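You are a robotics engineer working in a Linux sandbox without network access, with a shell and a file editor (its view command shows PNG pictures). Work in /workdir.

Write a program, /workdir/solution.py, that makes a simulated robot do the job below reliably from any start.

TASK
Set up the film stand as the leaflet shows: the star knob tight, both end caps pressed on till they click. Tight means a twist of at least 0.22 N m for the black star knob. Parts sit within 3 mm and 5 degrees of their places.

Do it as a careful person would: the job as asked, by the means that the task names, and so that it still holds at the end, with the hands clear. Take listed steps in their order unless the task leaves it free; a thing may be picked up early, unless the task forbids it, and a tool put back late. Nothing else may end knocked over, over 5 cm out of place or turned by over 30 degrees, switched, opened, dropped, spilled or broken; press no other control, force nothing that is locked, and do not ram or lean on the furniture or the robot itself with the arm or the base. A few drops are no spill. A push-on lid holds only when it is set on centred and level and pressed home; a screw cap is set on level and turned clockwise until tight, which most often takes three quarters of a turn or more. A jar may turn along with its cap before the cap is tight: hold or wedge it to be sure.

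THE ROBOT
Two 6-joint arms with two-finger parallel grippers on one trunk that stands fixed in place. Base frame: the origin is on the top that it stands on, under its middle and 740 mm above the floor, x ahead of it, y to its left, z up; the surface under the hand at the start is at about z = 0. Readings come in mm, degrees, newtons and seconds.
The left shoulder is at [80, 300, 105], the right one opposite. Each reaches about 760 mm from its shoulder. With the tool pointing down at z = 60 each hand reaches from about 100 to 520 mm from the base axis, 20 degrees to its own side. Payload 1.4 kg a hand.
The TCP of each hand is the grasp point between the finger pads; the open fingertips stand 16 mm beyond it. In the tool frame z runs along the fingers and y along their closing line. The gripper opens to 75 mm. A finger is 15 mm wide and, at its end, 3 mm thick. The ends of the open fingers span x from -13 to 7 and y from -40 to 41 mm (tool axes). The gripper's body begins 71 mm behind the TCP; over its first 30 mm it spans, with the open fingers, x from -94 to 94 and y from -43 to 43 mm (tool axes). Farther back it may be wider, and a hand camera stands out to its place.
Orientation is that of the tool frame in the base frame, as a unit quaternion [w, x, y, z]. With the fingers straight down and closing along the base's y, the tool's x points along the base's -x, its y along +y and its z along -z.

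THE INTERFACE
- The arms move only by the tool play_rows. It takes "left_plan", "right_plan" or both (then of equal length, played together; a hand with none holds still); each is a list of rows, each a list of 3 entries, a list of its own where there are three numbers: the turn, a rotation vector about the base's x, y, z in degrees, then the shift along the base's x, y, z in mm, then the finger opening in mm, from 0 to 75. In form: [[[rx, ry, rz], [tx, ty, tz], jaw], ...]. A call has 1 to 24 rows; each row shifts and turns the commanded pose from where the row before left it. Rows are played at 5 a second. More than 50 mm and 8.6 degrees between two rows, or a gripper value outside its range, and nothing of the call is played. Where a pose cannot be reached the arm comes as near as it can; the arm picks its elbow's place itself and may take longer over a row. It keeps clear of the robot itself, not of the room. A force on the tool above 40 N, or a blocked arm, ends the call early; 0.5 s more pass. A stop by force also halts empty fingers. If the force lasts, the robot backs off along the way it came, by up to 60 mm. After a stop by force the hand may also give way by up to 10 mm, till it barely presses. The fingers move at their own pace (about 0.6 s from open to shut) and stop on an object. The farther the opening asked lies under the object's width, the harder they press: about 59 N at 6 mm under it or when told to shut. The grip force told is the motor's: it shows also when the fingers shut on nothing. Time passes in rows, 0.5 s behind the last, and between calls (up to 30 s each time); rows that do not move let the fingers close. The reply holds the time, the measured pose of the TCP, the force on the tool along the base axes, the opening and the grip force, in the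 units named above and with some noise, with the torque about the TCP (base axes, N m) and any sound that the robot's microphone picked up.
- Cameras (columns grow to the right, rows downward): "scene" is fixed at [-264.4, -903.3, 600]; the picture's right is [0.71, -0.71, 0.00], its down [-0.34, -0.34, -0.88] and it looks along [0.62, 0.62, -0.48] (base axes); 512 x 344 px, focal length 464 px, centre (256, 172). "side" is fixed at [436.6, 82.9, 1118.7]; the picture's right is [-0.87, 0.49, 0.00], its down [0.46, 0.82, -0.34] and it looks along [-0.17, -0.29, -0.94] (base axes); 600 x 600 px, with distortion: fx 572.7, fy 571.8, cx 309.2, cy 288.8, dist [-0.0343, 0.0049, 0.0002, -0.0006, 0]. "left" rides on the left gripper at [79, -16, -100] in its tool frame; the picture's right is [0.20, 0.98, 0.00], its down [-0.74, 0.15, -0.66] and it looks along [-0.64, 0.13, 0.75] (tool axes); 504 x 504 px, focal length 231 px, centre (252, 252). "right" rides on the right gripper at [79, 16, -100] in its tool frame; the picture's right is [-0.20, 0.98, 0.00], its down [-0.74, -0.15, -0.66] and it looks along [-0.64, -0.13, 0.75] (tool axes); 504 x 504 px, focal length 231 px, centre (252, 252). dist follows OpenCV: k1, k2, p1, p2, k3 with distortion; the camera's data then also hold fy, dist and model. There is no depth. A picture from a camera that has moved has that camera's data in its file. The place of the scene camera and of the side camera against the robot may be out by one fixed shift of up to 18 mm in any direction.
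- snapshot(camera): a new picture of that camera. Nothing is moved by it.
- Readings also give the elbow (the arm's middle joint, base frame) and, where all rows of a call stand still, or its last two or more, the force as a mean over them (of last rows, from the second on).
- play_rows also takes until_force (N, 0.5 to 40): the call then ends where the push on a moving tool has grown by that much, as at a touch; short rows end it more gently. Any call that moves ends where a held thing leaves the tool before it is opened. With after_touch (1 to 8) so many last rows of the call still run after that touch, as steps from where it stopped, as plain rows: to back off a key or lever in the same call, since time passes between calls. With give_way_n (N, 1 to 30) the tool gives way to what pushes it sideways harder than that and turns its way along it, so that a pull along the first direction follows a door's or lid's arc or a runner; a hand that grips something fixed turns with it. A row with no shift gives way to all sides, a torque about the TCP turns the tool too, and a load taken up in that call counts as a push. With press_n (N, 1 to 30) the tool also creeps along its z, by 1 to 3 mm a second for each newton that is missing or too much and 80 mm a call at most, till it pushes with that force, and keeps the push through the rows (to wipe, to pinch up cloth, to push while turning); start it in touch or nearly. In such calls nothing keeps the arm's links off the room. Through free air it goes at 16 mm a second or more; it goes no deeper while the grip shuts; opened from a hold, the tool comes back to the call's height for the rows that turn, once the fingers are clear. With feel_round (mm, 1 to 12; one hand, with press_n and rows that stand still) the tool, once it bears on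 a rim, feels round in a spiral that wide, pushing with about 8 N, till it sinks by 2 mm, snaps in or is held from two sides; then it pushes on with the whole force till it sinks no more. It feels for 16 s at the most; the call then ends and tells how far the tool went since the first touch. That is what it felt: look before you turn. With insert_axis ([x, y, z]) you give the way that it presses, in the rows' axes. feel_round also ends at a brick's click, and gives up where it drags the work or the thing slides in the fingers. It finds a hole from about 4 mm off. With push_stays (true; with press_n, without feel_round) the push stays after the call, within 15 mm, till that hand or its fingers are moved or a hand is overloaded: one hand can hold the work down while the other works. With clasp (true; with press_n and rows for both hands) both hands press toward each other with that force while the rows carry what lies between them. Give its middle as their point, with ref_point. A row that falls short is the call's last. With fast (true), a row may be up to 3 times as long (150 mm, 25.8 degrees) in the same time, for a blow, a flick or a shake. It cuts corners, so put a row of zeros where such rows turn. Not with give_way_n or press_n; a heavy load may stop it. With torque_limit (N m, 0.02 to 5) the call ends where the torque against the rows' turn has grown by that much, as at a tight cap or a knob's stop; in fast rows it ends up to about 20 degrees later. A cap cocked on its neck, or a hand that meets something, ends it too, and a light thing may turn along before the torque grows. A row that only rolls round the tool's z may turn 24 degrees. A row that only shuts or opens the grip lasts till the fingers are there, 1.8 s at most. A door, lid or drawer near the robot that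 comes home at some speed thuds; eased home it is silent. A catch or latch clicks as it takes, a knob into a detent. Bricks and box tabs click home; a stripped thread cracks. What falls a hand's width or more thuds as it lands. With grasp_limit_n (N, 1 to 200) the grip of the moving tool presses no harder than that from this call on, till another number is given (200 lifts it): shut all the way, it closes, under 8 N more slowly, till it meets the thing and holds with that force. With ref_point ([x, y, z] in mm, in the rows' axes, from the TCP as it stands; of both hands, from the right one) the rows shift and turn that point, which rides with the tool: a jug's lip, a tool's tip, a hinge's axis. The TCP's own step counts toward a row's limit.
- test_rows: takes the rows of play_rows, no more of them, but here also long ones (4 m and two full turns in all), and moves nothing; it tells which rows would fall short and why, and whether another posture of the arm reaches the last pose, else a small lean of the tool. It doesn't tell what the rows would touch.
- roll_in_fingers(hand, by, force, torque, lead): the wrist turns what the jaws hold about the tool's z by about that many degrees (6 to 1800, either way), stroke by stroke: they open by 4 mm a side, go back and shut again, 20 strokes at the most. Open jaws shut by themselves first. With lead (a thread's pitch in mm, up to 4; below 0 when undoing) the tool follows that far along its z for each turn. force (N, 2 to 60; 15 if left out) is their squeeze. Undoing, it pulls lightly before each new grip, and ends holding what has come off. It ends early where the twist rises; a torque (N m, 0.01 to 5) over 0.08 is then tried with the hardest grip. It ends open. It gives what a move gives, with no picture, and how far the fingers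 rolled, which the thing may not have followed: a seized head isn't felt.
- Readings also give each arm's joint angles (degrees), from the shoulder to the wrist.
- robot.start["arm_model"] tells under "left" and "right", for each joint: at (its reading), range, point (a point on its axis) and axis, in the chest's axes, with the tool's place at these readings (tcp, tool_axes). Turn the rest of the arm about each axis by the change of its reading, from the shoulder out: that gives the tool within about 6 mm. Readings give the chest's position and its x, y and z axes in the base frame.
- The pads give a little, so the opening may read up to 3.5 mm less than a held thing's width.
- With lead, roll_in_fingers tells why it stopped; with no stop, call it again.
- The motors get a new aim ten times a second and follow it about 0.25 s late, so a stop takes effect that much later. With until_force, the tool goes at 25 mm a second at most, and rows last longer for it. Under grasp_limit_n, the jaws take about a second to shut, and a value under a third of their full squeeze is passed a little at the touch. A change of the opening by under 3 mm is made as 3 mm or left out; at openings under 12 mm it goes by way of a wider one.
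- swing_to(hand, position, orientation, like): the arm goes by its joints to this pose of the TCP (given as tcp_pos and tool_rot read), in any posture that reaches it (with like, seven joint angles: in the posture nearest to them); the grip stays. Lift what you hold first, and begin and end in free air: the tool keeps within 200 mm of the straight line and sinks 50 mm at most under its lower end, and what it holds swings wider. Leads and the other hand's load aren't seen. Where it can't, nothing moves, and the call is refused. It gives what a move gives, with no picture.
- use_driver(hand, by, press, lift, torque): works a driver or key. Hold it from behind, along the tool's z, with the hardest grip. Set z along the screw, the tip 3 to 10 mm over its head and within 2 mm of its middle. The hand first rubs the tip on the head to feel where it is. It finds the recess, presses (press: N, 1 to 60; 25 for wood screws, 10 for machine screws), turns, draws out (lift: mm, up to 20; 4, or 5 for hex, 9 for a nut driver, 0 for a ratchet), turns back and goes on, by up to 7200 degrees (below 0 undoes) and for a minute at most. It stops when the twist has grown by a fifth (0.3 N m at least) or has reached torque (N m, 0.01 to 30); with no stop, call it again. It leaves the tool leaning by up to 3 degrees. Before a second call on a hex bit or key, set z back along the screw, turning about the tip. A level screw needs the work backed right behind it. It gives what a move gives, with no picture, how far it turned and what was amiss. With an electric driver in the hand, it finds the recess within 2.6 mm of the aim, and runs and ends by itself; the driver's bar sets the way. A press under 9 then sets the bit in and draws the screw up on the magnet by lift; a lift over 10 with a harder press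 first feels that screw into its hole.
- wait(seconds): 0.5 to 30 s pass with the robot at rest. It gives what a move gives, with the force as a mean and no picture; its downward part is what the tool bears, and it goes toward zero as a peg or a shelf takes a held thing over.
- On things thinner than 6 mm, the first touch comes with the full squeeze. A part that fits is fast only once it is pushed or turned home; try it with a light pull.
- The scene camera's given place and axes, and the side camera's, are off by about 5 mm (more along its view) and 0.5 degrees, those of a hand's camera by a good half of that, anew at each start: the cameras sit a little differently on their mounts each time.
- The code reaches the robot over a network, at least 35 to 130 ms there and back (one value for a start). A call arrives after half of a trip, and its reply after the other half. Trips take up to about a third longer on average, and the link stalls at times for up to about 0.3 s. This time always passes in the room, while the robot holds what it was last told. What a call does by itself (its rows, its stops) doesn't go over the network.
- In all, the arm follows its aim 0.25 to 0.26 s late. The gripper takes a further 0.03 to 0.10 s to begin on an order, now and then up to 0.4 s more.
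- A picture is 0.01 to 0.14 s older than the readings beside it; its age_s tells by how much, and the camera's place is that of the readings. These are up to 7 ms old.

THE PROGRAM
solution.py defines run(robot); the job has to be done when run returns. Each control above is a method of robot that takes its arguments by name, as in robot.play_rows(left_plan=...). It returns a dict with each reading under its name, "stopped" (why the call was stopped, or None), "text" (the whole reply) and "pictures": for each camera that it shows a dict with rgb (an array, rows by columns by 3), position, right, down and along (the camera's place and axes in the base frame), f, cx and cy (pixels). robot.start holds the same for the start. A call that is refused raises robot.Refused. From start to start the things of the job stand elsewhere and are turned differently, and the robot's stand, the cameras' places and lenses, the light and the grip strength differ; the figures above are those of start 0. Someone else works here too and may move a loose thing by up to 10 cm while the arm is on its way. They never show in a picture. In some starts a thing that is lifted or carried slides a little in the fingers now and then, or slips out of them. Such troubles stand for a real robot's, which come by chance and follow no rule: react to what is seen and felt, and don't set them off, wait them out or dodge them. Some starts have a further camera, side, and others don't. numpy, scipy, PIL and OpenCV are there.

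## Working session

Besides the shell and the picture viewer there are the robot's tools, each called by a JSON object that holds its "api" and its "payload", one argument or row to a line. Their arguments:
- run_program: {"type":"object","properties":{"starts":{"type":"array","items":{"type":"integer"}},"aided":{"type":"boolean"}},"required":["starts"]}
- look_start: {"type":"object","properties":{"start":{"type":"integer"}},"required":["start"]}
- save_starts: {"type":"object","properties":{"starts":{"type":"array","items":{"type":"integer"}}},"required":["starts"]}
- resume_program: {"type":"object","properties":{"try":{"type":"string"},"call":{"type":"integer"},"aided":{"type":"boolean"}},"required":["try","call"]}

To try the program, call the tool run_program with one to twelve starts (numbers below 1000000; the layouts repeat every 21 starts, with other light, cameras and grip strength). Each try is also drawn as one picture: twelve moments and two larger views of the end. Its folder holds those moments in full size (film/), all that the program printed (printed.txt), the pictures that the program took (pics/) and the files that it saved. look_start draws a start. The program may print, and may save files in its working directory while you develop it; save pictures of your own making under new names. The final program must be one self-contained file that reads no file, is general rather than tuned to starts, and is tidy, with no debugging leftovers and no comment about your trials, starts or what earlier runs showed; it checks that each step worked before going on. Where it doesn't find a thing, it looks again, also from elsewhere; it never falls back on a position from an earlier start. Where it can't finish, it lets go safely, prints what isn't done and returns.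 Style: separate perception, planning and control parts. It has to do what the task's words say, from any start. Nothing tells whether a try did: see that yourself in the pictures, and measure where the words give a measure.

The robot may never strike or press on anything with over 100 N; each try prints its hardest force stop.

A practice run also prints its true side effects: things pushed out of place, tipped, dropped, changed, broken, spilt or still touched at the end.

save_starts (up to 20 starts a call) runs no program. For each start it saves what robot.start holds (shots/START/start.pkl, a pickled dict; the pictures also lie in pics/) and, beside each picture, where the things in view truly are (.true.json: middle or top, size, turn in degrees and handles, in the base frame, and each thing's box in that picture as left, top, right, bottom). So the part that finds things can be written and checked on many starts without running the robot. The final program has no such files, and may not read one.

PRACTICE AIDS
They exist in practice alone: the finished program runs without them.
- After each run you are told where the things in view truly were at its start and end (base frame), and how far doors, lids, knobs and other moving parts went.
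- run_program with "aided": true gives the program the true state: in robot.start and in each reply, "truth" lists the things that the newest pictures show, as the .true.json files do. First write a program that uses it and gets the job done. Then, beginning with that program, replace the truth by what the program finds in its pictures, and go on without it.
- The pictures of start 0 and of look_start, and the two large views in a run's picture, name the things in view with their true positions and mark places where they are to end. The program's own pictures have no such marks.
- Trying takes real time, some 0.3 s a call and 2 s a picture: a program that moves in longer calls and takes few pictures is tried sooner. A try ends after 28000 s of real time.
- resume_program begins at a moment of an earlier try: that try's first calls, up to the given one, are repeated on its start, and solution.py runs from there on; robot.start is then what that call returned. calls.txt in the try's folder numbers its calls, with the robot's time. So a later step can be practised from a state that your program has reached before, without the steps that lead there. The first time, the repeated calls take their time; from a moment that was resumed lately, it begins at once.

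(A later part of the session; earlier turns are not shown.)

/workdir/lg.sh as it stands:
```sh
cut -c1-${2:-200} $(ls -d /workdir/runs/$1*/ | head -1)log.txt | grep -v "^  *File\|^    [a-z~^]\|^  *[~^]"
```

View /workdir/view/a.png

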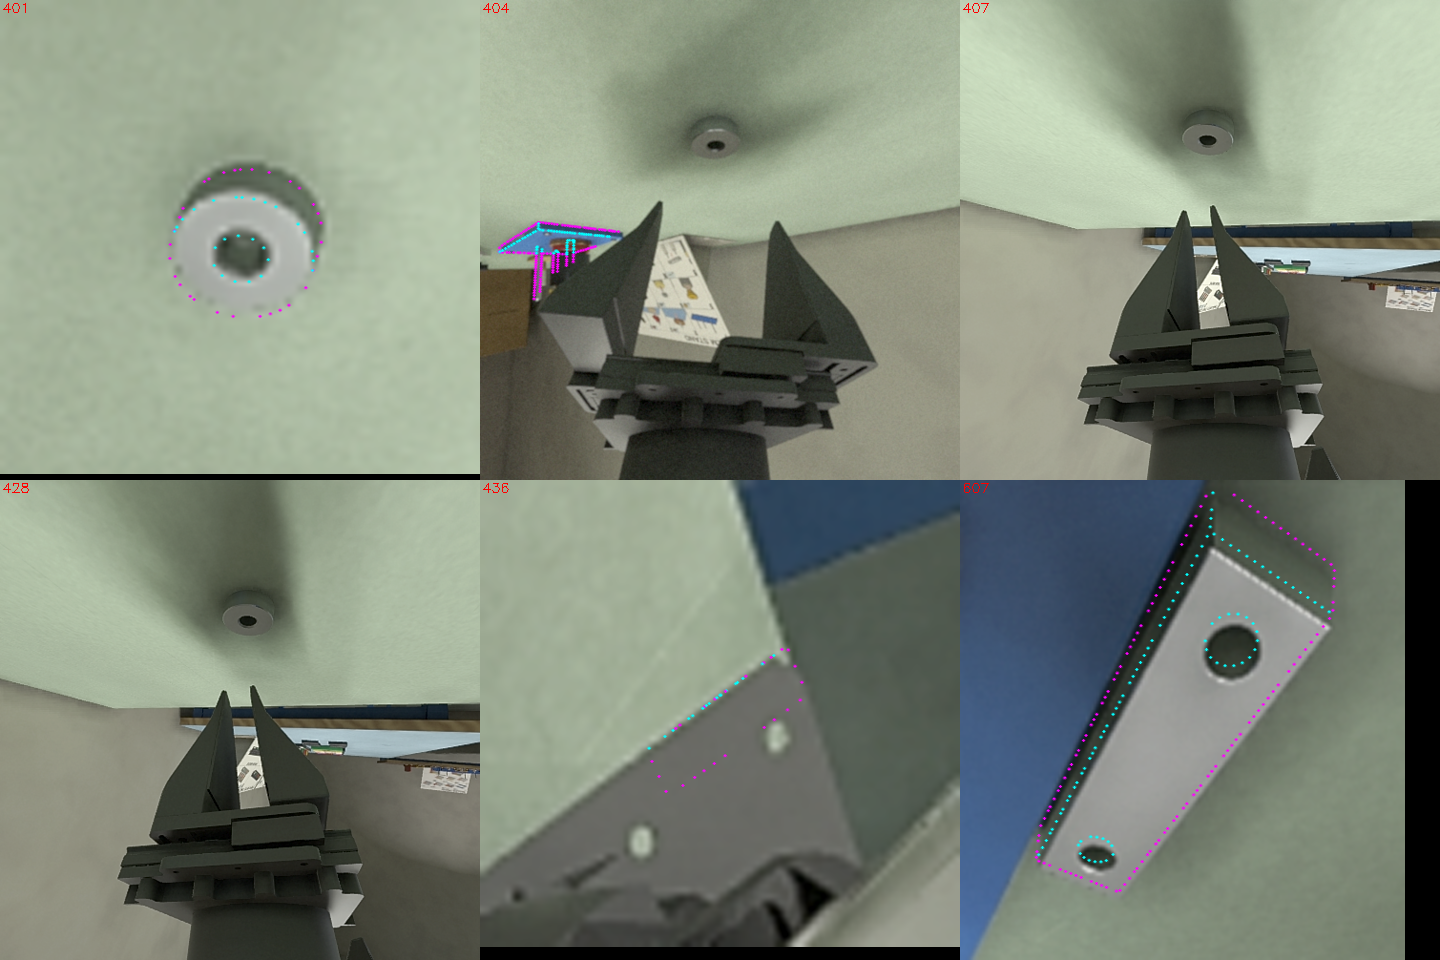

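```bash
cd /workdir; cat > lg3.sh <<'E'
bash /workdir/lg.sh $1 ${2:-170} | grep "DROP\|parts 1[0-9] \[.*|\|PARK\|PLAN None\|SETB\|ODD\|Error\|real" | grep -v "slipped out\|left the tool\|heard: thud'\]\|snap\|click" | sed 's/white guide //; s/steel pressure //; s/ core plug//; s/ brake disc//; s/black star //; s/black film //; s/green end //; s/parts 1[0-9] //; s/ cost//; s/ lift [0-9]*\/[0-9]*//; s/ back 0//; s/ skew 0[.0]*//; s/  */ /g; s/\.0,/,/g;s/\.0\]/]/g'
E
bash lg3.sh 041_start63 200; bash lg3.sh 041_start81 200
```

```text
[119 186s] SETBACK the yellow is not where it was
[123 195s] [] | yellow [110. 30. 15.] a0 q0.71 TRUE [108, 34, 15] a0
[128 207s] [] | yellow [107. 30. 15.] a0 q0.83 TRUE [108, 34, 15] a0
[163 256s] [] | ring [425. 40. 5.] a0 q0.82 TRUE [423, 40, 5] a0
[169 269s] [] | ring [426. 38. 5.] a0 q0.59 TRUE [423, 40, 5] a0
[209 324s] ODD r 5 [0.1 0. 9. ] {'until_force': 8} [371.1, -198.8, 145] F [-1, 1.1, -0.9] M [-0.15, -0.67, -0.02] w 40.5 ["stopped in row 4 (right hand): the force on the tool changed by as much 
[273 507s] ODD r 17 [-1.9 5.5 2.5] {'torque_limit': 0.2} [370.4, -202.5, 135.6] F [-1.5, 0.2, 0.3] M [-0.2, 0.19, -0.05] w 40.8 ['stopped in row 3 (right hand): the torque grew by the amount asked; 
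[309 567s] ODD r 17 [-3.2 4.8 -0.7] {'torque_limit': 0.2} [370.4, -199.9, 138.1] F [-3.7, -0.9, -0.2] M [0.02, -0.14, -0.1] w 40.5 ['stopped in row 4 (right hand): the torque grew by the amount asked
[327 589s] DROP roller [ 409. -271. 187.]
[339 616s] [] | roller [ 474. -253. 11.] a90 q0.81 TRUE [471, -250, 11] a90
[343 629s] [] | roller [ 473. -250. 11.] a90 q0.85 TRUE [471, -250, 11] a90
[365 676s] PLAN None
[365 676s] PLAN roller [ 437.7 -261.86 11. ] right tilt 6 17.6 from 90deg/tool 6 PARK [244.31 24.86 11. ] at 90deg
[386 740s] [] | roller [-36. 326. 38.] a0 q0.66 TRUE [208, 44, 11] a90
[386 740s] PLAN None
[386 740s] PLAN None
[386 740s] SETBACK there is no way to bring the roller to its place
[402 828s] [] | roller [211. 44. 11.] a90 q0.74 TRUE [208, 44, 11] a90
[408 844s] [] | roller [-30. 323. 38.] a0 q0.64 TRUE [208, 44, 11] a90
[408 844s] PLAN None
[408 844s] PLAN None
[408 844s] SETBACK there is no way to bring the roller to its place
[423 922s] [] | roller [212. 44. 11.] a90 q0.76 TRUE [208, 44, 11] a90
[429 939s] [] | roller [209. 41. 11.] a90 q0.58 TRUE [208, 44, 11] a90
[429 939s] PLAN roller [224.34 75.73 11. ] left tilt 53 13.5 from 90deg/tool 37 PARK [370. 100. 0.] at 0deg
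[453 980s] DROP roller [445. -64. 174.]
[458 992s] [] | roller [447. -41. 38.] a0 q0.66 TRUE [445, -42, 38] a0
[466 1014s] [] | roller [ 251. -202. 24.] a79! q0.68 TRUE [350, -286, 50] a0
[474 1037s] [] | roller [457. -36. 38.] a0 q0.59 TRUE [445, -42, 38] a0
[503 1081s] DROP tie bar [ 248. -187. 160.]
[510 1097s] [] | tie bar [ 243. -206. 5.] a0 q0.82 TRUE [244, -201, 5] a0
[516 1113s] [] | tie bar [ 245. -204. 5.] a0 q0.60 TRUE [244, -201, 5] a0
[585 1206s] real 1355.9456024169922
[60 113s] DROP cork [364. 420. 83.]
[66 124s] [] | cork [358. 437. 5.] a0 q0.87 TRUE [357, 434, 5] a0
[70 132s] [] | cork [360. 437. 5.] a0 q0.92 TRUE [357, 434, 5] a0
[99 172s] DROP red [404. 337. 172.]
[111 197s] [] | red [289. 421. 15.] a0 q0.79 TRUE [288, 417, 15] a0
[115 205s] [] | red [289. 420. 15.] a0 q0.86 TRUE [288, 417, 15] a0
[146 245s] DROP roll [317. 297. 175.]
[147 248s] ODD l 7 [80.1 6.7 9.7] {} [370.4, 300.6, 176.7] F [0.1, -0.8, 1.7] M [-0.03, 0.01, 0] w 0.0 ['heard: thud, thud']
[161 271s] [] | roll [180. 304. 30.] a0 q0.79 TRUE [182, 303, 30] a180
[165 281s] [] | roll [183. 305. 30.] a0 q0.84 TRUE [182, 303, 30] a180
[215 353s] DROP ring [435. 333. 123.]
[228 381s] [] | ring [458. 346. 5.] a0 q0.80 TRUE [456, 345, 5] a0
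[232 390s] [] | ring [457. 347. 5.] a0 q0.87 TRUE [456, 345, 5] a0
[244 414s] [] | ring [456. 345. 5.] a0 q0.86 TRUE [455, 343, 5] a0
[248 427s] [] | ring [457. 344. 5.] a0 q0.84 TRUE [455, 343, 5] a0
[281 472s] SETBACK the knob does not sit well in the fingers
[308 512s] ODD l 5 [0. 0. 9.] {'until_force': 8} [373.5, 296.6, 143.2] F [-0.3, 1.4, -0.6] M [-0.1, -0.08, 0.04] w 40.7 ["stopped in row 3 (left hand): the force on the tool changed by as much as was 
[380 734s] ODD l 17 [1.7 0.8 1.5] {'torque_limit': 0.2} [368.9, 299.9, 135.1] F [-0.2, 0.2, -0.7] M [0.01, -0.15, -0.13] w 40.7 ['stopped in row 4 (left hand): the torque grew by the amount asked; the
[396 755s] DROP roller [384. 117. 128.]
[403 769s] [] | roller [395. 111. 38.] a0 q0.86 TRUE [390, 110, 38] a0
[408 782s] [] | roller [393. 111. 38.] a0 q0.74 TRUE [390, 110, 38] a0
[437 827s] DROP roller [462. 69. 159.]
[442 836s] [] | roller [465. 55. 38.] a0 q0.75 TRUE [465, 55, 38] a0
[448 852s] [] | roller [467. 56. 38.] a0 q0.65 TRUE [465, 55, 38] a0
[477 893s] DROP tie bar [253. 146. 90.]
[484 907s] [] | tie bar [253. 151. 5.] a0 q0.84 TRUE [250, 148, 5] a0
[489 919s] [] | tie bar [251. 150. 5.] a0 q0.70 TRUE [250, 148, 5] a0
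[518 956s] DROP cap [302. 97. 108.]
[524 967s] [] | cap [295. 82. 8.] a0 q0.89 TRUE [295, 82, 8] a0
[530 980s] [] | cap [299. 84. 8.] a0 q0.98 TRUE [295, 82, 8] a0
[560 1021s] DROP cap [486. 168. 80.]
[566 1033s] [] | cap [496. 172. 8.] a90 q0.88 TRUE [494, 168, 8] a0
[570 1040s] [] | cap [495. 171. 8.] a0 q0.94 TRUE [494, 168, 8] a0
[596 1080s] real 792.5420544147491
```

```bash
cd /workdir; bash lg3.sh 041_start67 200 | head -52; bash lg3.sh 041_start69 200 | head -36
```

```text
[123 197s] DROP yellow [432. 178. 179.]
[138 230s] [] | yellow [555. 132. 15.] a180 q0.79 TRUE [556, 132, 15] a180
[142 240s] [] | yellow [556. 132. 15.] a180 q0.82 TRUE [556, 132, 15] a180
[142 240s] PLAN yellow [555.98 131.69 29.6 ] left tilt 36 8.8 from 180deg/tool 46 PARK [95.46 56.97 30.86] at 98deg
[163 292s] [] | yellow [123. 69. 21.] a61 q0.77 TRUE [126, 66, 21] a61
[163 292s] PLAN yellow [129.72 80.09 13.68] left tilt 55 9.9 from 61deg/tool 15 PARK [106.95 59.36 3.22] at 12deg
[176 332s] [] | yellow [84. 86. 21.] a61 q0.75 TRUE [86, 83, 21] a61
[182 349s] [] | yellow [82. 83. 21.] a61 q0.78 TRUE [86, 83, 21] a61
[187 366s] ODD l 4 [ 0.6 -1.4 -32.9] {} [93.2, 101.2, 68.8] F [0.6, 1.2, 1.6] M [0.07, 0.02, 0] w 70.9 ["left hand out of reach, approached as far as the arm can: row 2 (row 2: the arm would meet 
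[189 367s] ODD l 9 [ -0.1 -1.4 -35.9] {'until_force': 12} [93.1, 101.2, 68.4] F [0.5, -0.1, 0.9] M [0.03, 0, -0.01] w 70.9 ["left hand out of reach, approached as far as the arm can: row 1 (row 1: 
[190 368s] SETBACK the fingers did not get the yellow
[195 383s] [] | yellow [85. 85. 21.] a61 q0.71 TRUE [86, 83, 21] a61
[201 401s] [] | yellow [83. 83. 21.] a61 q0.76 TRUE [86, 83, 21] a61
[206 414s] SETBACK the yellow is not where it was
[211 427s] [] | yellow [79. 67. 21.] a61 q0.72 TRUE [81, 64, 21] a61
[217 440s] [] | yellow [79. 67. 21.] a61 q0.83 TRUE [81, 64, 21] a61
[217 440s] PLAN yellow [92. 67.01 13.68] right tilt 11 8.8 from 61deg/tool 39 PARK [126.97 19.24 3.22] at 12deg
[237 505s] [] | yellow [129. 19. 15.] a0 q0.85 TRUE [132, 17, 15] a0
[291 580s] [] | knob [121. -63. 12.] a0 q0.75 TRUE [120, -63, 12] a0
[296 593s] [] | knob [117. -61. 12.] a0 q0.74 TRUE [120, -63, 12] a0
[305 612s] DROP knob [120. -55. 98.]
[311 624s] [] | knob [ 90. -126. 12.] a180 q0.75 TRUE [90, -126, 12] a180
[316 639s] [] | knob [ 86. -126. 12.] a180 q0.72 TRUE [90, -126, 12] a180
[316 639s] PLAN knob [ 86.18 -125.82 24. ] left tilt 37 10.3 from 180deg/tool 46 PARK [121.8 58.36 24.33] at 97deg
[338 700s] [] | knob [102. 73. 22.] a90 q0.73 TRUE [104, 69, 21] a90
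[338 700s] PLAN knob [109. 82.17 21.79] left tilt 18 2.9 from 90deg/tool 18 PARK [98.25 57.55 21.79] at 90deg
[358 756s] [] | knob [108. 65. 22.] a90 q0.81 TRUE [110, 62, 21] a90
[358 756s] PLAN knob [104.97 76.9 21.79] right tilt 20 7.0 from 90deg/tool 46 PARK [125.23 -21.04 5.29] at 24deg
[379 800s] [] | knob [134. -31. 12.] a0 q0.67 TRUE [136, -32, 12] a0
[396 822s] ODD l 7 [ 0.3 0.4 -10.7] {'until_force': 8} [367.8, 135.9, 144.8] F [-1.3, 1.7, -1.7] M [0, -0.03, -0.04] w 40.7 ["stopped in row 6 (left hand): the force on the tool changed by as muc
[398 828s] ODD l 4 [-0. 0.1 9. ] {'until_force': 8} [369, 137.2, 141] F [1.4, -2.5, 1.3] M [0.35, -0.01, -0.07] w 40.7 ["stopped in row 3 (left hand): the force on the tool changed by as much a
[470 1043s] ODD l 17 [1.4 3.6 1.2] {'torque_limit': 0.2} [365.9, 136.7, 131.5] F [-1.4, 2.2, -0.1] M [-0.15, -0.3, -0.15] w 40.7 ['stopped in row 5 (left hand): the torque grew by the amount asked; th
[484 1063s] DROP roller [243. 1. 125.]
[491 1078s] [] | roller [232. -15. 38.] a0 q0.72 TRUE [234, -18, 38] a0
[496 1089s] [] | roller [231. -16. 38.] a0 q0.61 TRUE [234, -18, 38] a0
[526 1139s] DROP roller [376. -15. 133.]
[531 1149s] [] | roller [424. 22. 11.] a90 q0.74 TRUE [428, 20, 11] a90
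[536 1162s] [] | roller [428. 22. 11.] a90 q0.79 TRUE [428, 20, 11] a90
[536 1162s] PLAN roller [458.73 44.03 11. ] left tilt 64 10.4 from 90deg/tool 26 PARK [130. -20. 0.] at 0deg
[568 1216s] ODD l 7 [ 0.9 0.7 -10.3] {'until_force': 8} [293.2, 36.7, 166.6] F [-1.5, 2.8, -1.7] M [0.03, -0.02, 0.02] w 20.9 ["stopped in row 6 (left hand): the force on the tool changed by as muc
[586 1242s] DROP tie bar [275. 105. 149.]
[590 1249s] ODD l 3 [ 0. 0.5 29.9] {'until_force': 15} [296.8, 65.1, 165] F [-2.7, 3.4, -3.4] M [0, -0.01, 0.04] w 15.1 ['left hand out of reach, approached as far as the arm can: row 2 (row 2: 
[601 1278s] [] | tie bar [268. 139. 5.] a0 q0.81 
[607 1291s] [] | tie bar [268. 140. 5.] a0 q0.74 
[607 1291s] PLAN None
[607 1291s] PLAN None
[607 1291s] SETBACK there is no way to bring the tie bar to its place
[610 1328s] [] | tie bar [267. 140. 5.] a0 q0.86 
[616 1342s] [] | tie bar [267. 141. 5.] a0 q0.75 
[616 1342s] PLAN None
[616 1342s] PLAN None
[616 1342s] SETBACK there is no way to bring the tie bar to its place
[52 74s] [] | roller [ 277. -403. 21.] a90 q0.66 TRUE [233, -487, 38] a0
[78 179s] [] | roller [ 280. -397. 21.] a90 q0.53 TRUE [233, -487, 38] a0
[100 232s] DROP cork [ 406. -166. 152.]
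[113 258s] ['roller'] | cork [ 472. -112. 5.] a0 q0.88 TRUE [470, -112, 5] a180
[119 275s] ['roller'] | cork [ 472. -112. 5.] a0 q0.91 TRUE [470, -112, 5] a180
[180 424s] SETBACK the red is not where it was
[183 430s] ['roller'] | red [315. 97. 15.] a0 q0.81 TRUE [313, 95, 15] a0
[189 445s] ['roller'] | red [315. 95. 15.] a0 q0.84 TRUE [313, 95, 15] a0
[201 489s] [] | roller [ 82. 237. 16.] a90 q0.51 TRUE [233, -487, 38] a0
[209 505s] DROP red [ 369. -142. 184.]
[220 524s] [] | red [ 305. -112. 21.] a119 q0.79 TRUE [304, -113, 21] a119
[226 538s] [] | red [ 306. -114. 21.] a119 q0.89 TRUE [304, -113, 21] a119
[226 538s] PLAN red [ 293.7 -109.16 28.41] left tilt 51 14.9 back 45 from 119deg/tool 33 PARK [220.51 35.36 20.68] at 50deg
[244 573s] [] | red [349. -89. 15.] a0 q0.72 TRUE [347, -89, 15] a0
[250 587s] [] | red [351. -89. 15.] a0 q0.79 TRUE [347, -89, 15] a0
[279 627s] DROP roll [ 465. -269. 105.]
[285 639s] [] | roll [ 467. -267. 30.] a0 q0.76 TRUE [464, -267, 30] a0
[289 647s] [] | roll [ 466. -268. 30.] a0 q0.79 TRUE [464, -267, 30] a0
[318 688s] DROP yellow [ 263. -265. 102.]
[325 704s] [] | yellow [ 296. -241. 20.] a163! q0.66 TRUE [291, -239, 22] a163
[330 716s] [] | yellow [ 293. -239. 24.] a163! q0.82 TRUE [291, -239, 22] a163
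[330 716s] PLAN yellow [ 288.47 -239.14 38.41] right tilt 55 8.4 from 163deg/tool 43 PARK [223.59 34. 30.86] at 98deg
[350 779s] [] | yellow [205. 31. 21.] a61 q0.78 TRUE [202, 31, 21] a61
[350 779s] PLAN yellow [198.2 19.58 13.68] left tilt 24 4.5 from 61deg/tool 37 PARK [270. 0. 0.] at 0deg
[395 845s] DROP ring [320. 134. 89.]
[401 856s] [] | ring [327. 149. 5.] a0 q0.84 TRUE [325, 148, 5] a0
[407 870s] [] | ring [599. 411. 16.] a90 q0.53 TRUE [325, 148, 5] a0
[407 870s] PLAN ring [595.38 414.05 16. ] left tilt 25 7.2 from 90deg/tool 42 PARK [368.96 98.39 6.12] at 23deg
[410 880s] SETBACK the ring is not where it was
[422 910s] [] | ring [327. 148. 5.] a0 q0.73 TRUE [325, 148, 5] a0
[436 947s] [] | ring [ 27. 366. 20.] a80! q0.60 TRUE [325, 148, 5] a0
[436 947s] PLAN None
[436 947s] PLAN None
[436 947s] SETBACK there is no way to bring the ring to its place
[442 993s] [] | ring [ 26. 366. 20.] a78! q0.59 TRUE [325, 148, 5] a0
[442 993s] PLAN None
```

```bash
cd /workdir && wc -l src/*.py && cat src/s1_geometry.py src/s2_models.py
```

```text
   171 src/s1_geometry.py
   323 src/s2_models.py
   259 src/s3_vision.py
   405 src/s4_scene.py
   466 src/s5_planning.py
   138 src/s6_control.py
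   466 src/s7_task.py
  2228 total
"""Sets up the film stand as its leaflet shows.

Units are millimetres, degrees, newtons and seconds; a pose is a 4 x 4 matrix.
The file has six parts: geometry, models, perception, planning, control and the task.
"""
import itertools
from dataclasses import dataclass, field, replace
from functools import cached_property, lru_cache, partial

import cv2
import numpy as np
from scipy import ndimage
from scipy.cluster.vq import kmeans, vq
from scipy.linalg import block_diag
from scipy.spatial import ConvexHull
from scipy.spatial.transform import Rotation


# ======================================================================================
# Geometry and the arms' kinematics
# ======================================================================================

UP = np.array([0.0, 0.0, 1.0])


def vec(*values):
    return np.array(values, float)


def norm(v):
    return np.linalg.norm(v, axis=-1)


def wrap(angle, period=360.0):
    return (angle + period / 2) % period - period / 2


def heading(v):
    return np.degrees(np.arctan2(v[1], v[0]))


def direction(yaw):
    return vec(np.cos(np.radians(yaw)), np.sin(np.radians(yaw)), 0)


def angle_between(a, b):
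    return np.degrees(np.arccos(np.clip(a @ b / (norm(a) * norm(b)), -1, 1)))


def shift(x, y=None, z=None):
    pose = np.eye(4)
    pose[:3, 3] = x if y is None else (x, y, z)
    return pose


def turn(axis, angle):
    """A rotation about the x (0), y (1) or z (2) axis; many at once for many angles."""
    a = np.radians(angle)
    pose = np.zeros(np.shape(a) + (4, 4))
    i, j = (axis + 1) % 3, (axis + 2) % 3
    pose[..., axis, axis] = pose[..., 3, 3] = 1
    pose[..., i, i] = pose[..., j, j] = np.cos(a)
    pose[..., j, i] = np.sin(a)
    pose[..., i, j] = -np.sin(a)
    return pose


def inverse(pose):
    out = np.eye(4)
    out[:3, :3] = pose[:3, :3].T
    out[:3, 3] = -pose[:3, 3] @ pose[:3, :3]
    return out


def apply(pose, points):
    return points @ np.swapaxes(pose[..., :3, :3], -1, -2) + (
        pose[:3, 3] if pose.ndim == 2 else pose[..., None, :3, 3])


def nudge(pose, step):
    """Shifts a pose by step[:3] and turns it about its origin by the vector step[3:]."""
    out = pose.copy()
    out[:3, :3] = cv2.Rodrigues(np.radians(np.asarray(step[3:], float)))[0] @ pose[:3, :3]
    out[:3, 3] += step[:3]
    return out


def difference(pose, start):
    """The step that nudges start onto pose."""
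    spin = Rotation.from_matrix(pose[:3, :3] @ start[:3, :3].T).as_rotvec(degrees=True)
    return np.r_[pose[:3, 3] - start[:3, 3], spin]


def raised(pose, height):
    return shift(0, 0, height) @ pose


def turned(pose, axis, angles):
    """A pose turned clockwise by an angle, or by each of many, about the upright line through a point."""
    return shift(axis) @ turn(2, -angles) @ shift(-axis) @ pose


def spread(*sigmas):
    return np.diag(np.square(vec(*sigmas)))


HANDS = {"left": 1, "right": -1}
UPPER_ARM, FOREARM, WRIST = 264.0, vec(245, 0, 60), 74.0
TCP_FROM_WRIST = vec(44, 0, 166.4)
POINTING_DOWN = np.diag([-1.0, 1.0, -1.0, 1.0])
# The elbow is kept some degrees from its end: at full stretch the hand strays from where it is read.
JOINT_LIMITS = {
    "left": (vec(-173, -88, 31, -88, -88, -118), vec(148, 118, 175, 88, 88, 118)),
    "right": (vec(-148, -88, 31, -88, -88, -118), vec(173, 118, 175, 88, 88, 118)),
}
CAMERA_MOUNT = {
    "left": nudge(np.eye(4), (78.7, -16.4, -99.5, -34.35, -27.99, 74.68)),
    "right": nudge(np.eye(4), (78.7, 16.4, -99.5, -29.5, -36.27, 96.8)),
}


def arm_base(hand):
    return vec(60, 300 * HANDS[hand], 105)


def bearing(hand, point):
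    return heading(point - arm_base(hand))


def tool_pose(point, yaw, tilt):
    """The tool at a point, its closing line level, its fingers leaning by tilt toward yaw."""
    return shift(point) @ turn(2, yaw) @ turn(1, -tilt) @ POINTING_DOWN


def link_poses(hand, joints):
    """Poses of the upper arm, forearm, wrist and tool; the joints may be many sets."""
    q = np.moveaxis(np.asarray(joints, float), -1, 0)
    upper = shift(arm_base(hand)) @ turn(2, q[0]) @ shift(20, 0, 0) @ turn(1, q[1])
    fore = upper @ shift(0, 0, UPPER_ARM) @ turn(1, q[2] - 90)
    wrist = fore @ shift(FOREARM) @ turn(1, q[3] - 90) @ shift(0, 0, -WRIST)
    tool = wrist @ turn(0, q[4]) @ turn(2, q[5]) @ POINTING_DOWN @ shift(TCP_FROM_WRIST)
    return upper, fore, wrist, tool


def forward(hand, joints):
    return link_poses(hand, joints)[3]


def solve_joints(hand, poses):
    """The joints for one pose or many; NaN where the arm is too short."""
    rot = poses[..., :3, :3]
    wrist = poses[..., :3, 3] - rot @ TCP_FROM_WRIST - arm_base(hand)
    yaw = np.arctan2(wrist[..., 1], wrist[..., 0])
    m = turn(2, -np.degrees(yaw))[..., :3, :3] @ rot @ POINTING_DOWN[:3, :3]
    pitch = np.arctan2(m[..., 0, 2], m[..., 2, 2])
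    out = norm(wrist[..., :2]) - 20 + WRIST * np.sin(pitch)
    up = wrist[..., 2] + WRIST * np.cos(pitch)
    fore = norm(FOREARM)
    cosine = (out ** 2 + up ** 2 - UPPER_ARM ** 2 - fore ** 2) / (2 * UPPER_ARM * fore)
    bend = np.arccos(np.where(np.abs(cosine) < 1, cosine, np.nan))
    shoulder = np.arctan2(out, up) - np.arctan2(fore * np.sin(bend), UPPER_ARM + fore * np.cos(bend))
    elbow = bend + np.arctan2(FOREARM[2], FOREARM[0])
    return np.degrees(np.stack([
        yaw, shoulder, elbow, pitch + np.pi - shoulder - elbow,
        np.arcsin(np.clip(-m[..., 1, 2], -1, 1)), np.arctan2(m[..., 1, 0], m[..., 1, 1])], -1))


def within_limits(hand, joints, margin):
    """The joints, or NaN where one of them comes within the margin of its end."""
    low, high = JOINT_LIMITS[hand]
    return np.where(np.all((joints > low + margin) & (joints < high - margin), -1)[..., None], joints, np.nan)


# ======================================================================================
# Models: the shapes of the parts, the stand and the robot
# ======================================================================================

def along_line(a, b, spacing):
    """Rows of a point, and the stretch of line that it stands for, from a to b."""
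    count = max(1, round(norm(b - a) / spacing))
    return [(a + (b - a) * (k + 0.5) / count, (b - a) / count) for k in range(count)]


class Solid:
    """A convex body. An edge sample holds a point, a tangent and the normals on both sides."""

    def __init__(self, corners):
        corners = np.asarray(corners, float)
        hull = ConvexHull(corners)
        self.corners = corners[hull.vertices]
        self.planes = np.unique(hull.equations.round(5), axis=0)
        self.middle = (corners.min(0) + corners.max(0)) / 2
        self.radius = norm(corners - self.middle).max()
        normals, edges = hull.equations[:, :3], []
        for face, others in enumerate(hull.neighbors):
            for k, other in enumerate(others):
                if face < other and normals[face] @ normals[other] < 0.9999:
                    ends = corners[np.delete(hull.simplices[face], k)]
                    edges += [(*sample, normals[face], normals[other])
                              for sample in along_line(*ends, max(1.5, self.radius / 40))]
        self.edges = np.array(edges)

    def distance(self, points):
        return (points @ self.planes[:, :3].T + self.planes[:, 3]).max(-1)

    def entry(self, eye, rays, swell):
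        """At what multiple of each ray it enters the swollen body; infinity where it misses."""
        result = np.full(len(rays), np.inf)
        near = norm(np.cross(rays, self.middle - eye)) < (self.radius + 2 * abs(swell)) * norm(rays)
        if near.any():
            speed = rays[near] @ self.planes[:, :3].T + 1e-9
            reach = (swell - self.planes[:, 3] - self.planes[:, :3] @ eye) / speed
            enter = np.where(speed < 0, reach, 0).max(1)
            leave = np.where(speed > 0, reach, np.inf).min(1)
            result[near] = np.where(enter < leave, enter, np.inf)
        return result


def circle(radius, z, at=(0, 0), sides=40):
    a = np.linspace(0, 2 * np.pi, sides, endpoint=False)
    return np.c_[at[0] + radius * np.cos(a), at[1] + radius * np.sin(a), np.full(sides, z)]


def lathe(*profile, at=(0, 0), sides=40):
    """A convex turned body from (radius, height) pairs."""
    return Solid(np.vstack([circle(radius, z, at, sides) for radius, z in profile]))


def block(xs, ys, zs):
    return Solid(list(itertools.product(xs, ys, zs)))


def rim(radius, z, facing=1, at=(0, 0)):
    """Edge samples round a hole in a level face."""
    points = circle(radius, z, at, max(16, int(4 * radius)))
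    tangents = (np.roll(points, -1, 0) - np.roll(points, 1, 0)) / 2
    normals = np.tile(UP * facing, (len(points), 1))
    return np.stack([points, tangents, normals, normals], 1)


class Shape:
    """A thing made of convex bodies, with the rims of its holes. A smooth one shows no creases."""

    def __init__(self, *solids, rims=(), smooth=False):
        self.solids, self.smooth = solids, smooth
        self.edges = np.concatenate([solid.edges for solid in solids] + list(rims))
        self.corners = np.vstack([solid.corners for solid in solids])
        self.radius = norm(self.corners[:, :2]).max()

    def distance(self, points):
        return np.min([solid.distance(points) for solid in self.solids], 0)

    def entry(self, eye, rays, swell):
        return np.min([solid.entry(eye, rays, swell) for solid in self.solids], 0)

    @lru_cache(maxsize=None)
    def skin(self, spacing):
        """Points spread over the surface."""
        points = [self.corners, self.edges[:, 0]]
        for solid in self.solids:
            low, high = solid.corners.min(0), solid.corners.max(0)
            axes = [np.linspace(a, b, int((b - a) / spacing) + 2) for a, b in zip(low, high)]
            grid = np.stack(np.meshgrid(*axes), -1).reshape(-1, 3)
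            depths = grid @ solid.planes[:, :3].T + solid.planes[:, 3]
            depth, normal = depths.max(1), solid.planes[depths.argmax(1), :3]
            points.append((grid - normal * depth[:, None])[(depth < 0.1) & (depth > -spacing / 2)])
        points = np.vstack(points)
        points = points[self.distance(points) > -0.5]
        return points[np.unique(np.round(points / spacing), axis=0, return_index=True)[1]]


@dataclass(frozen=True, eq=False)
class Kind:
    """A sort of thing. Its frame lies in the middle of its foot, as it stands in the assembly.

    The shapes follow the edges that a camera sees, which lie a little inside the rounded corners.
    """
    name: str
    colour: str
    shape: Shape
    height: float
    width: float = 0.0  # across its y, where it is held
    tips: tuple = ()  # how far above its foot the fingertips are in the usual grip and in a high one
    pinches: tuple = ()  # how far above its foot it can be pinched for turning it over
    rests: tuple = ((0, 0),)  # angles from upright at which it can lie, and from which it still tips back there
    symmetry: float = 0.0  # it looks the same after a turn by this; 0 stands for any turn
    two_ended: bool = False
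    count: int = 1

    @property
    def opening(self):
        return min(75.0, self.width + 17.0)

    def resting(self, angle):
        """Its pose on the table with its middle over the origin and its axis leaning by an angle toward x."""
        pose = turn(1, angle) @ turn(2, self.symmetry / 2 * (45 < angle < 135)) @ shift(0, 0, -self.height / 2)
        inset = self.shape.corners[:, 2].min() * abs(pose[2, 2])
        return raised(pose, inset - apply(pose, self.shape.corners)[:, 2].min())


def drum(radius, height, hole, bevel):
    return Shape(lathe((radius, bevel), (radius, height - bevel)),
                 rims=[rim(hole, height - bevel), rim(hole, bevel, -1)])


def plug(flange_up):
    def level(z):
        return 30 - z if flange_up else z
    return Shape(lathe((27, level(0.4)), (27, level(9.5))),
                 lathe((18.6, level(9.5)), (18.6, level(18.6)), (15.5, level(30))),
                 rims=[rim(5.9, level(30), 1 - 2 * flange_up), rim(5.6, level(0.4), 2 * flange_up - 1)])


def star_knob():
    profile = ((7.7, 8), (8, 8.3), (8, 22.2), (7.4, 23.5), (6.2, 24))
    lobes = [lathe(*profile, at=direction(yaw) * 16, sides=16) for yaw in range(0, 360, 60)]
    return Shape(lathe((13, 0), (13, 24), sides=24), *lobes, rims=[rim(5.3, 24), rim(5.3, 0, -1)], smooth=True)


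def film_roll():
    return Shape(lathe((27.6, 4.6), (27.6, 55.4)), lathe((21.8, 0), (21.8, 60)), rims=[rim(19, 60), rim(19, 0, -1)])


def tie_bar():
    return Shape(block((-42, 42), (-12, 12), (0.2, 9.8)),
                 rims=[rim(4.5, z, facing, (x, 0)) for x in (-30.1, 30.1) for z, facing in ((9.8, 1), (0.2, -1))])


def end_cap():
    return Shape(lathe((7.5, 0), (8, 0.5), (8, 14.5), (6.8, 15.5), (5, 16)), rims=[rim(4, 0, -1)], smooth=True)


def roller_holder():
    return Shape(block((-60, 60), (-30, 30), (0.5, 11.5)),
                 *(lathe((3.5, 11.5), (3.5, 40), at=(x, 0), sides=12) for x in (-30, 30)))


CORK = Kind("cork brake disc", "brown", drum(30, 10, 5.5, 0.3), height=10, width=60, tips=(2.5, 4.5),
            pinches=(5,), rests=((0, 50), (90, 90)), two_ended=True)
RED_PLUG = Kind("red core plug", "red", plug(flange_up=False), height=30, width=54, tips=(2.5, 20),
                pinches=(5, 23), rests=((0, 50), (119, 128), (180, 180)))
FILM_ROLL = Kind("black film roll", "dusky", film_roll(), height=60, width=56, tips=(24, 36),
                 pinches=(30, 42), rests=((0, 20), (90, 90)), two_ended=True)
YELLOW_PLUG = Kind("yellow core plug", "yellow", plug(flange_up=True), height=30, width=54, tips=(18, 21),
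                   pinches=(25, 7), rests=((0, 24), (61, 98), (180, 180)))
RING = Kind("steel pressure ring", "pale", drum(16, 10, 6.2, 0.2), height=10, width=32, tips=(2.5, 4.5),
            pinches=(5,), rests=((0, 45), (90, 90)), two_ended=True)
KNOB = Kind("black star knob", "black", star_knob(), height=24, width=42, tips=(8, 13),
            pinches=(14,), rests=((0, 24), (90, 104), (180, 180)), symmetry=60)
ROLLER = Kind("white guide roller", "pale", drum(11, 75, 4.5, 0.4), height=75, width=22, tips=(42, 58),
              pinches=(60, 45), rests=((0, 4), (90, 90)), two_ended=True, count=2)
TIE_BAR = Kind("tie bar", "pale", tie_bar(), height=10, width=24, tips=(2.5, 4.5),
               pinches=(6,), rests=((0, 58), (90, 90)), symmetry=180, two_ended=True)
CAP = Kind("green end cap", "green", end_cap(), height=16, width=16, tips=(4, 8),
           pinches=(8,), rests=((0, 24), (90, 115), (180, 180)), count=2)
HOLDER = Kind("roller holder", "brown", roller_holder(), height=40, symmetry=180)
LOOSE_KINDS = (HOLDER, RED_PLUG, YELLOW_PLUG, CORK, FILM_ROLL, KNOB, CAP, ROLLER, TIE_BAR, RING)

SPINDLE, PINS = vec(0, 55, 126), (vec(-20, -30, 108), vec(20, -75, 108))
STAND = Kind("film stand", "blue", Shape(block((-60, 60), (-115, 115), (0.7, 11)), *(
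    lathe((radius, 11), (radius, top[2] - 1.1), (radius - 1.1, top[2]), at=top, sides=24)
    for top, radius in ((SPINDLE, 4.7), (PINS[0], 3.85), (PINS[1], 3.85)))), height=126, symmetry=360)


@dataclass(frozen=True, eq=False)
class Step:
    """A step of the leaflet: what goes over which post, the height at which its foot ends up,
    and how far it may slide down by itself where the gripper has no room to follow."""
    kind: Kind
    post: np.ndarray
    height: float
    slide: float = 0.0

    @property
    def depth(self):
        return self.post[2] - self.height

    @property
    def pose(self):
        """The part's place in the stand's frame."""
        return shift(*self.post[:2], self.height) @ turn(2, heading(PINS[1] - PINS[0]))


STEPS = (
    Step(CORK, SPINDLE, 12, slide=60), Step(RED_PLUG, SPINDLE, 22, slide=50), Step(FILM_ROLL, SPINDLE, 32, slide=10),
    Step(YELLOW_PLUG, SPINDLE, 72, slide=10), Step(RING, SPINDLE, 102), Step(KNOB, SPINDLE, 112),
    Step(ROLLER, PINS[0], 12, slide=20), Step(ROLLER, PINS[1], 12, slide=20),
    Step(TIE_BAR, (PINS[0] + PINS[1]) / 2, 87), Step(CAP, PINS[0], 98), Step(CAP, PINS[1], 98))


def prism(half_length, *section):
    return Solid([(x, y, z) for x in (-half_length, half_length) for y, z in section])


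LEAFLET = Kind("leaflet", "paper", Shape(prism(210, (-96, 3), (-93, 1.5), (46, 263.5), (43, 265))),
               height=265, symmetry=360)
LEAFLET_BULK = Shape(prism(210, (-97, 0), (-97, 4), (42, 266), (48, 266), (97, 0)))

FINGER_SECTIONS = ((16, -4.4, 2.7), (-11, -29.3, 7.5), (-24, -41.2, 12.9), (-42, -60, 20.6), (-51, -94, 24.5),
                   (-70, -94, 24.5))


def finger_solids(jaw, sections):
    """Both fingers between cross-sections, each given as its z, its farthest x and its thickness."""
    return [Solid([(x, side * (jaw / 2 + w), z) for z, far, thick in pair for x in (far, 6) for w in (0, thick)])
            for side in (1, -1) for pair in zip(sections, sections[1:])]


@lru_cache(maxsize=None)
def fingers(jaw):
    """The slender ends of the fingers in the tool's frame."""
    return Shape(*finger_solids(jaw, FINGER_SECTIONS[:3]), smooth=True)


@lru_cache(maxsize=None)
def palm(jaw):
    """The rest of the gripper in the tool's frame."""
    return Shape(*finger_solids(jaw, FINGER_SECTIONS[2:]), block((-94, 4), (-45, 45), (-100, -64)))


@lru_cache(maxsize=None)
def hand_camera(hand):
    """The camera and its stick in the tool's frame."""
    lens = CAMERA_MOUNT[hand]
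    body = apply(lens, np.array(list(itertools.product((-16, 16), (-16, 16), (-28, -1)))))
    stick = [(x, y + dy, z + dz) for x, y, z in ((-20, 0, -125), lens[:3, 3] - lens[:3, 2] * 18)
             for dy in (-7, 7) for dz in (-7, 7)]
    return Shape(Solid(body), Solid(stick))


ARM_BALLS = (
    ((0, 0, 0, 52), (0, 0, 65, 42), (0, 0, 130, 42), (0, 0, 195, 45), (0, 0, 264, 60)),
    ((40, 0, 55, 55), (100, 0, 60, 36), (150, 0, 60, 35), (200, 0, 60, 35), (245, 0, 60, 42)),
    ((0, 0, 35, 40), (0, 0, 0, 40), (60, 0, 0, 42)),
    ((-44, 0, -140, 38), (-44, 0, -110, 38)))

ROBOT_POLE = Shape(
    lathe((51, 0), (51, 42), sides=16), lathe((46, 42), (46, 56), (31, 100), sides=12),
    Solid(np.vstack([circle(23, 95, at=(4, 0), sides=8), circle(28, 700, at=(-235, 0), sides=8)])))
ROBOT_FEET = Shape(
    *(block((22, 98), (y - 102, y + 102), (0, 4)) for y in (-300, 300)),
    *(lathe((36, 0), (48, 60), (48, 140), at=(60, y), sides=12) for y in (-300, 300)), *ROBOT_POLE.solids)


@dataclass(eq=False)
class Thing:
    """A thing of the job and where it is believed to be."""
    kind: Kind
    pose: np.ndarray
    quality: float = 0.0
    fitted: bool = False
    stay: bool = False  # it may stay where it is till its turn comes
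    askew: bool = False  # it leans or hangs on something instead of lying in one of its rests

    @property
    def place(self):
        return self.pose[:3, 3]

    @property
    def middle(self):
        return apply(self.pose, UP * self.kind.height / 2)

    @property
    def bottom(self):
        return apply(self.pose, self.kind.shape.corners)[:, 2].min()

    @property
    def angle(self):
        """How far it is from upright."""
        angle = angle_between(self.pose[:3, 2], UP)
        return min(angle, 180 - angle) if self.kind.two_ended else angle

    @property
    def ends(self):
        """The poses in which it looks as it does, apart from turns about its axis."""
        return [self.pose] + [self.pose @ shift(0, 0, self.kind.height) @ turn(0, 180)] * self.kind.two_ended

    @property
    def inside(self):
        """Some points a little under its surface."""
        skin = self.kind.shape.skin(6)
        return 0.75 * apply(self.pose, skin[::len(skin) // 60 | 1]) + 0.25 * self.middle

    def play(self, across, up, yaw):
        """The covariance of its pose if its middle and its heading are in doubt by so much."""
        lever, lean = np.eye(6), 2 + yaw / 2 if self.askew else 0.1
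        lever[:3, 3:] = np.radians(np.cross(np.eye(3), self.place - self.middle).T)
        shows_yaw = self.kind.symmetry or abs(self.pose[2, 2]) < 0.99
        return lever @ spread(across, across, up + 2 * self.askew, lean, lean, yaw if shows_yaw else 0.1) @ lever.T

    def overlaps(self, other):
        """Whether the two would fill much of the same room."""
        return any((a.kind.shape.distance(apply(inverse(a.pose), b.inside)) < 0).mean() > 0.15
                   for a, b in ((self, other), (other, self)))
```

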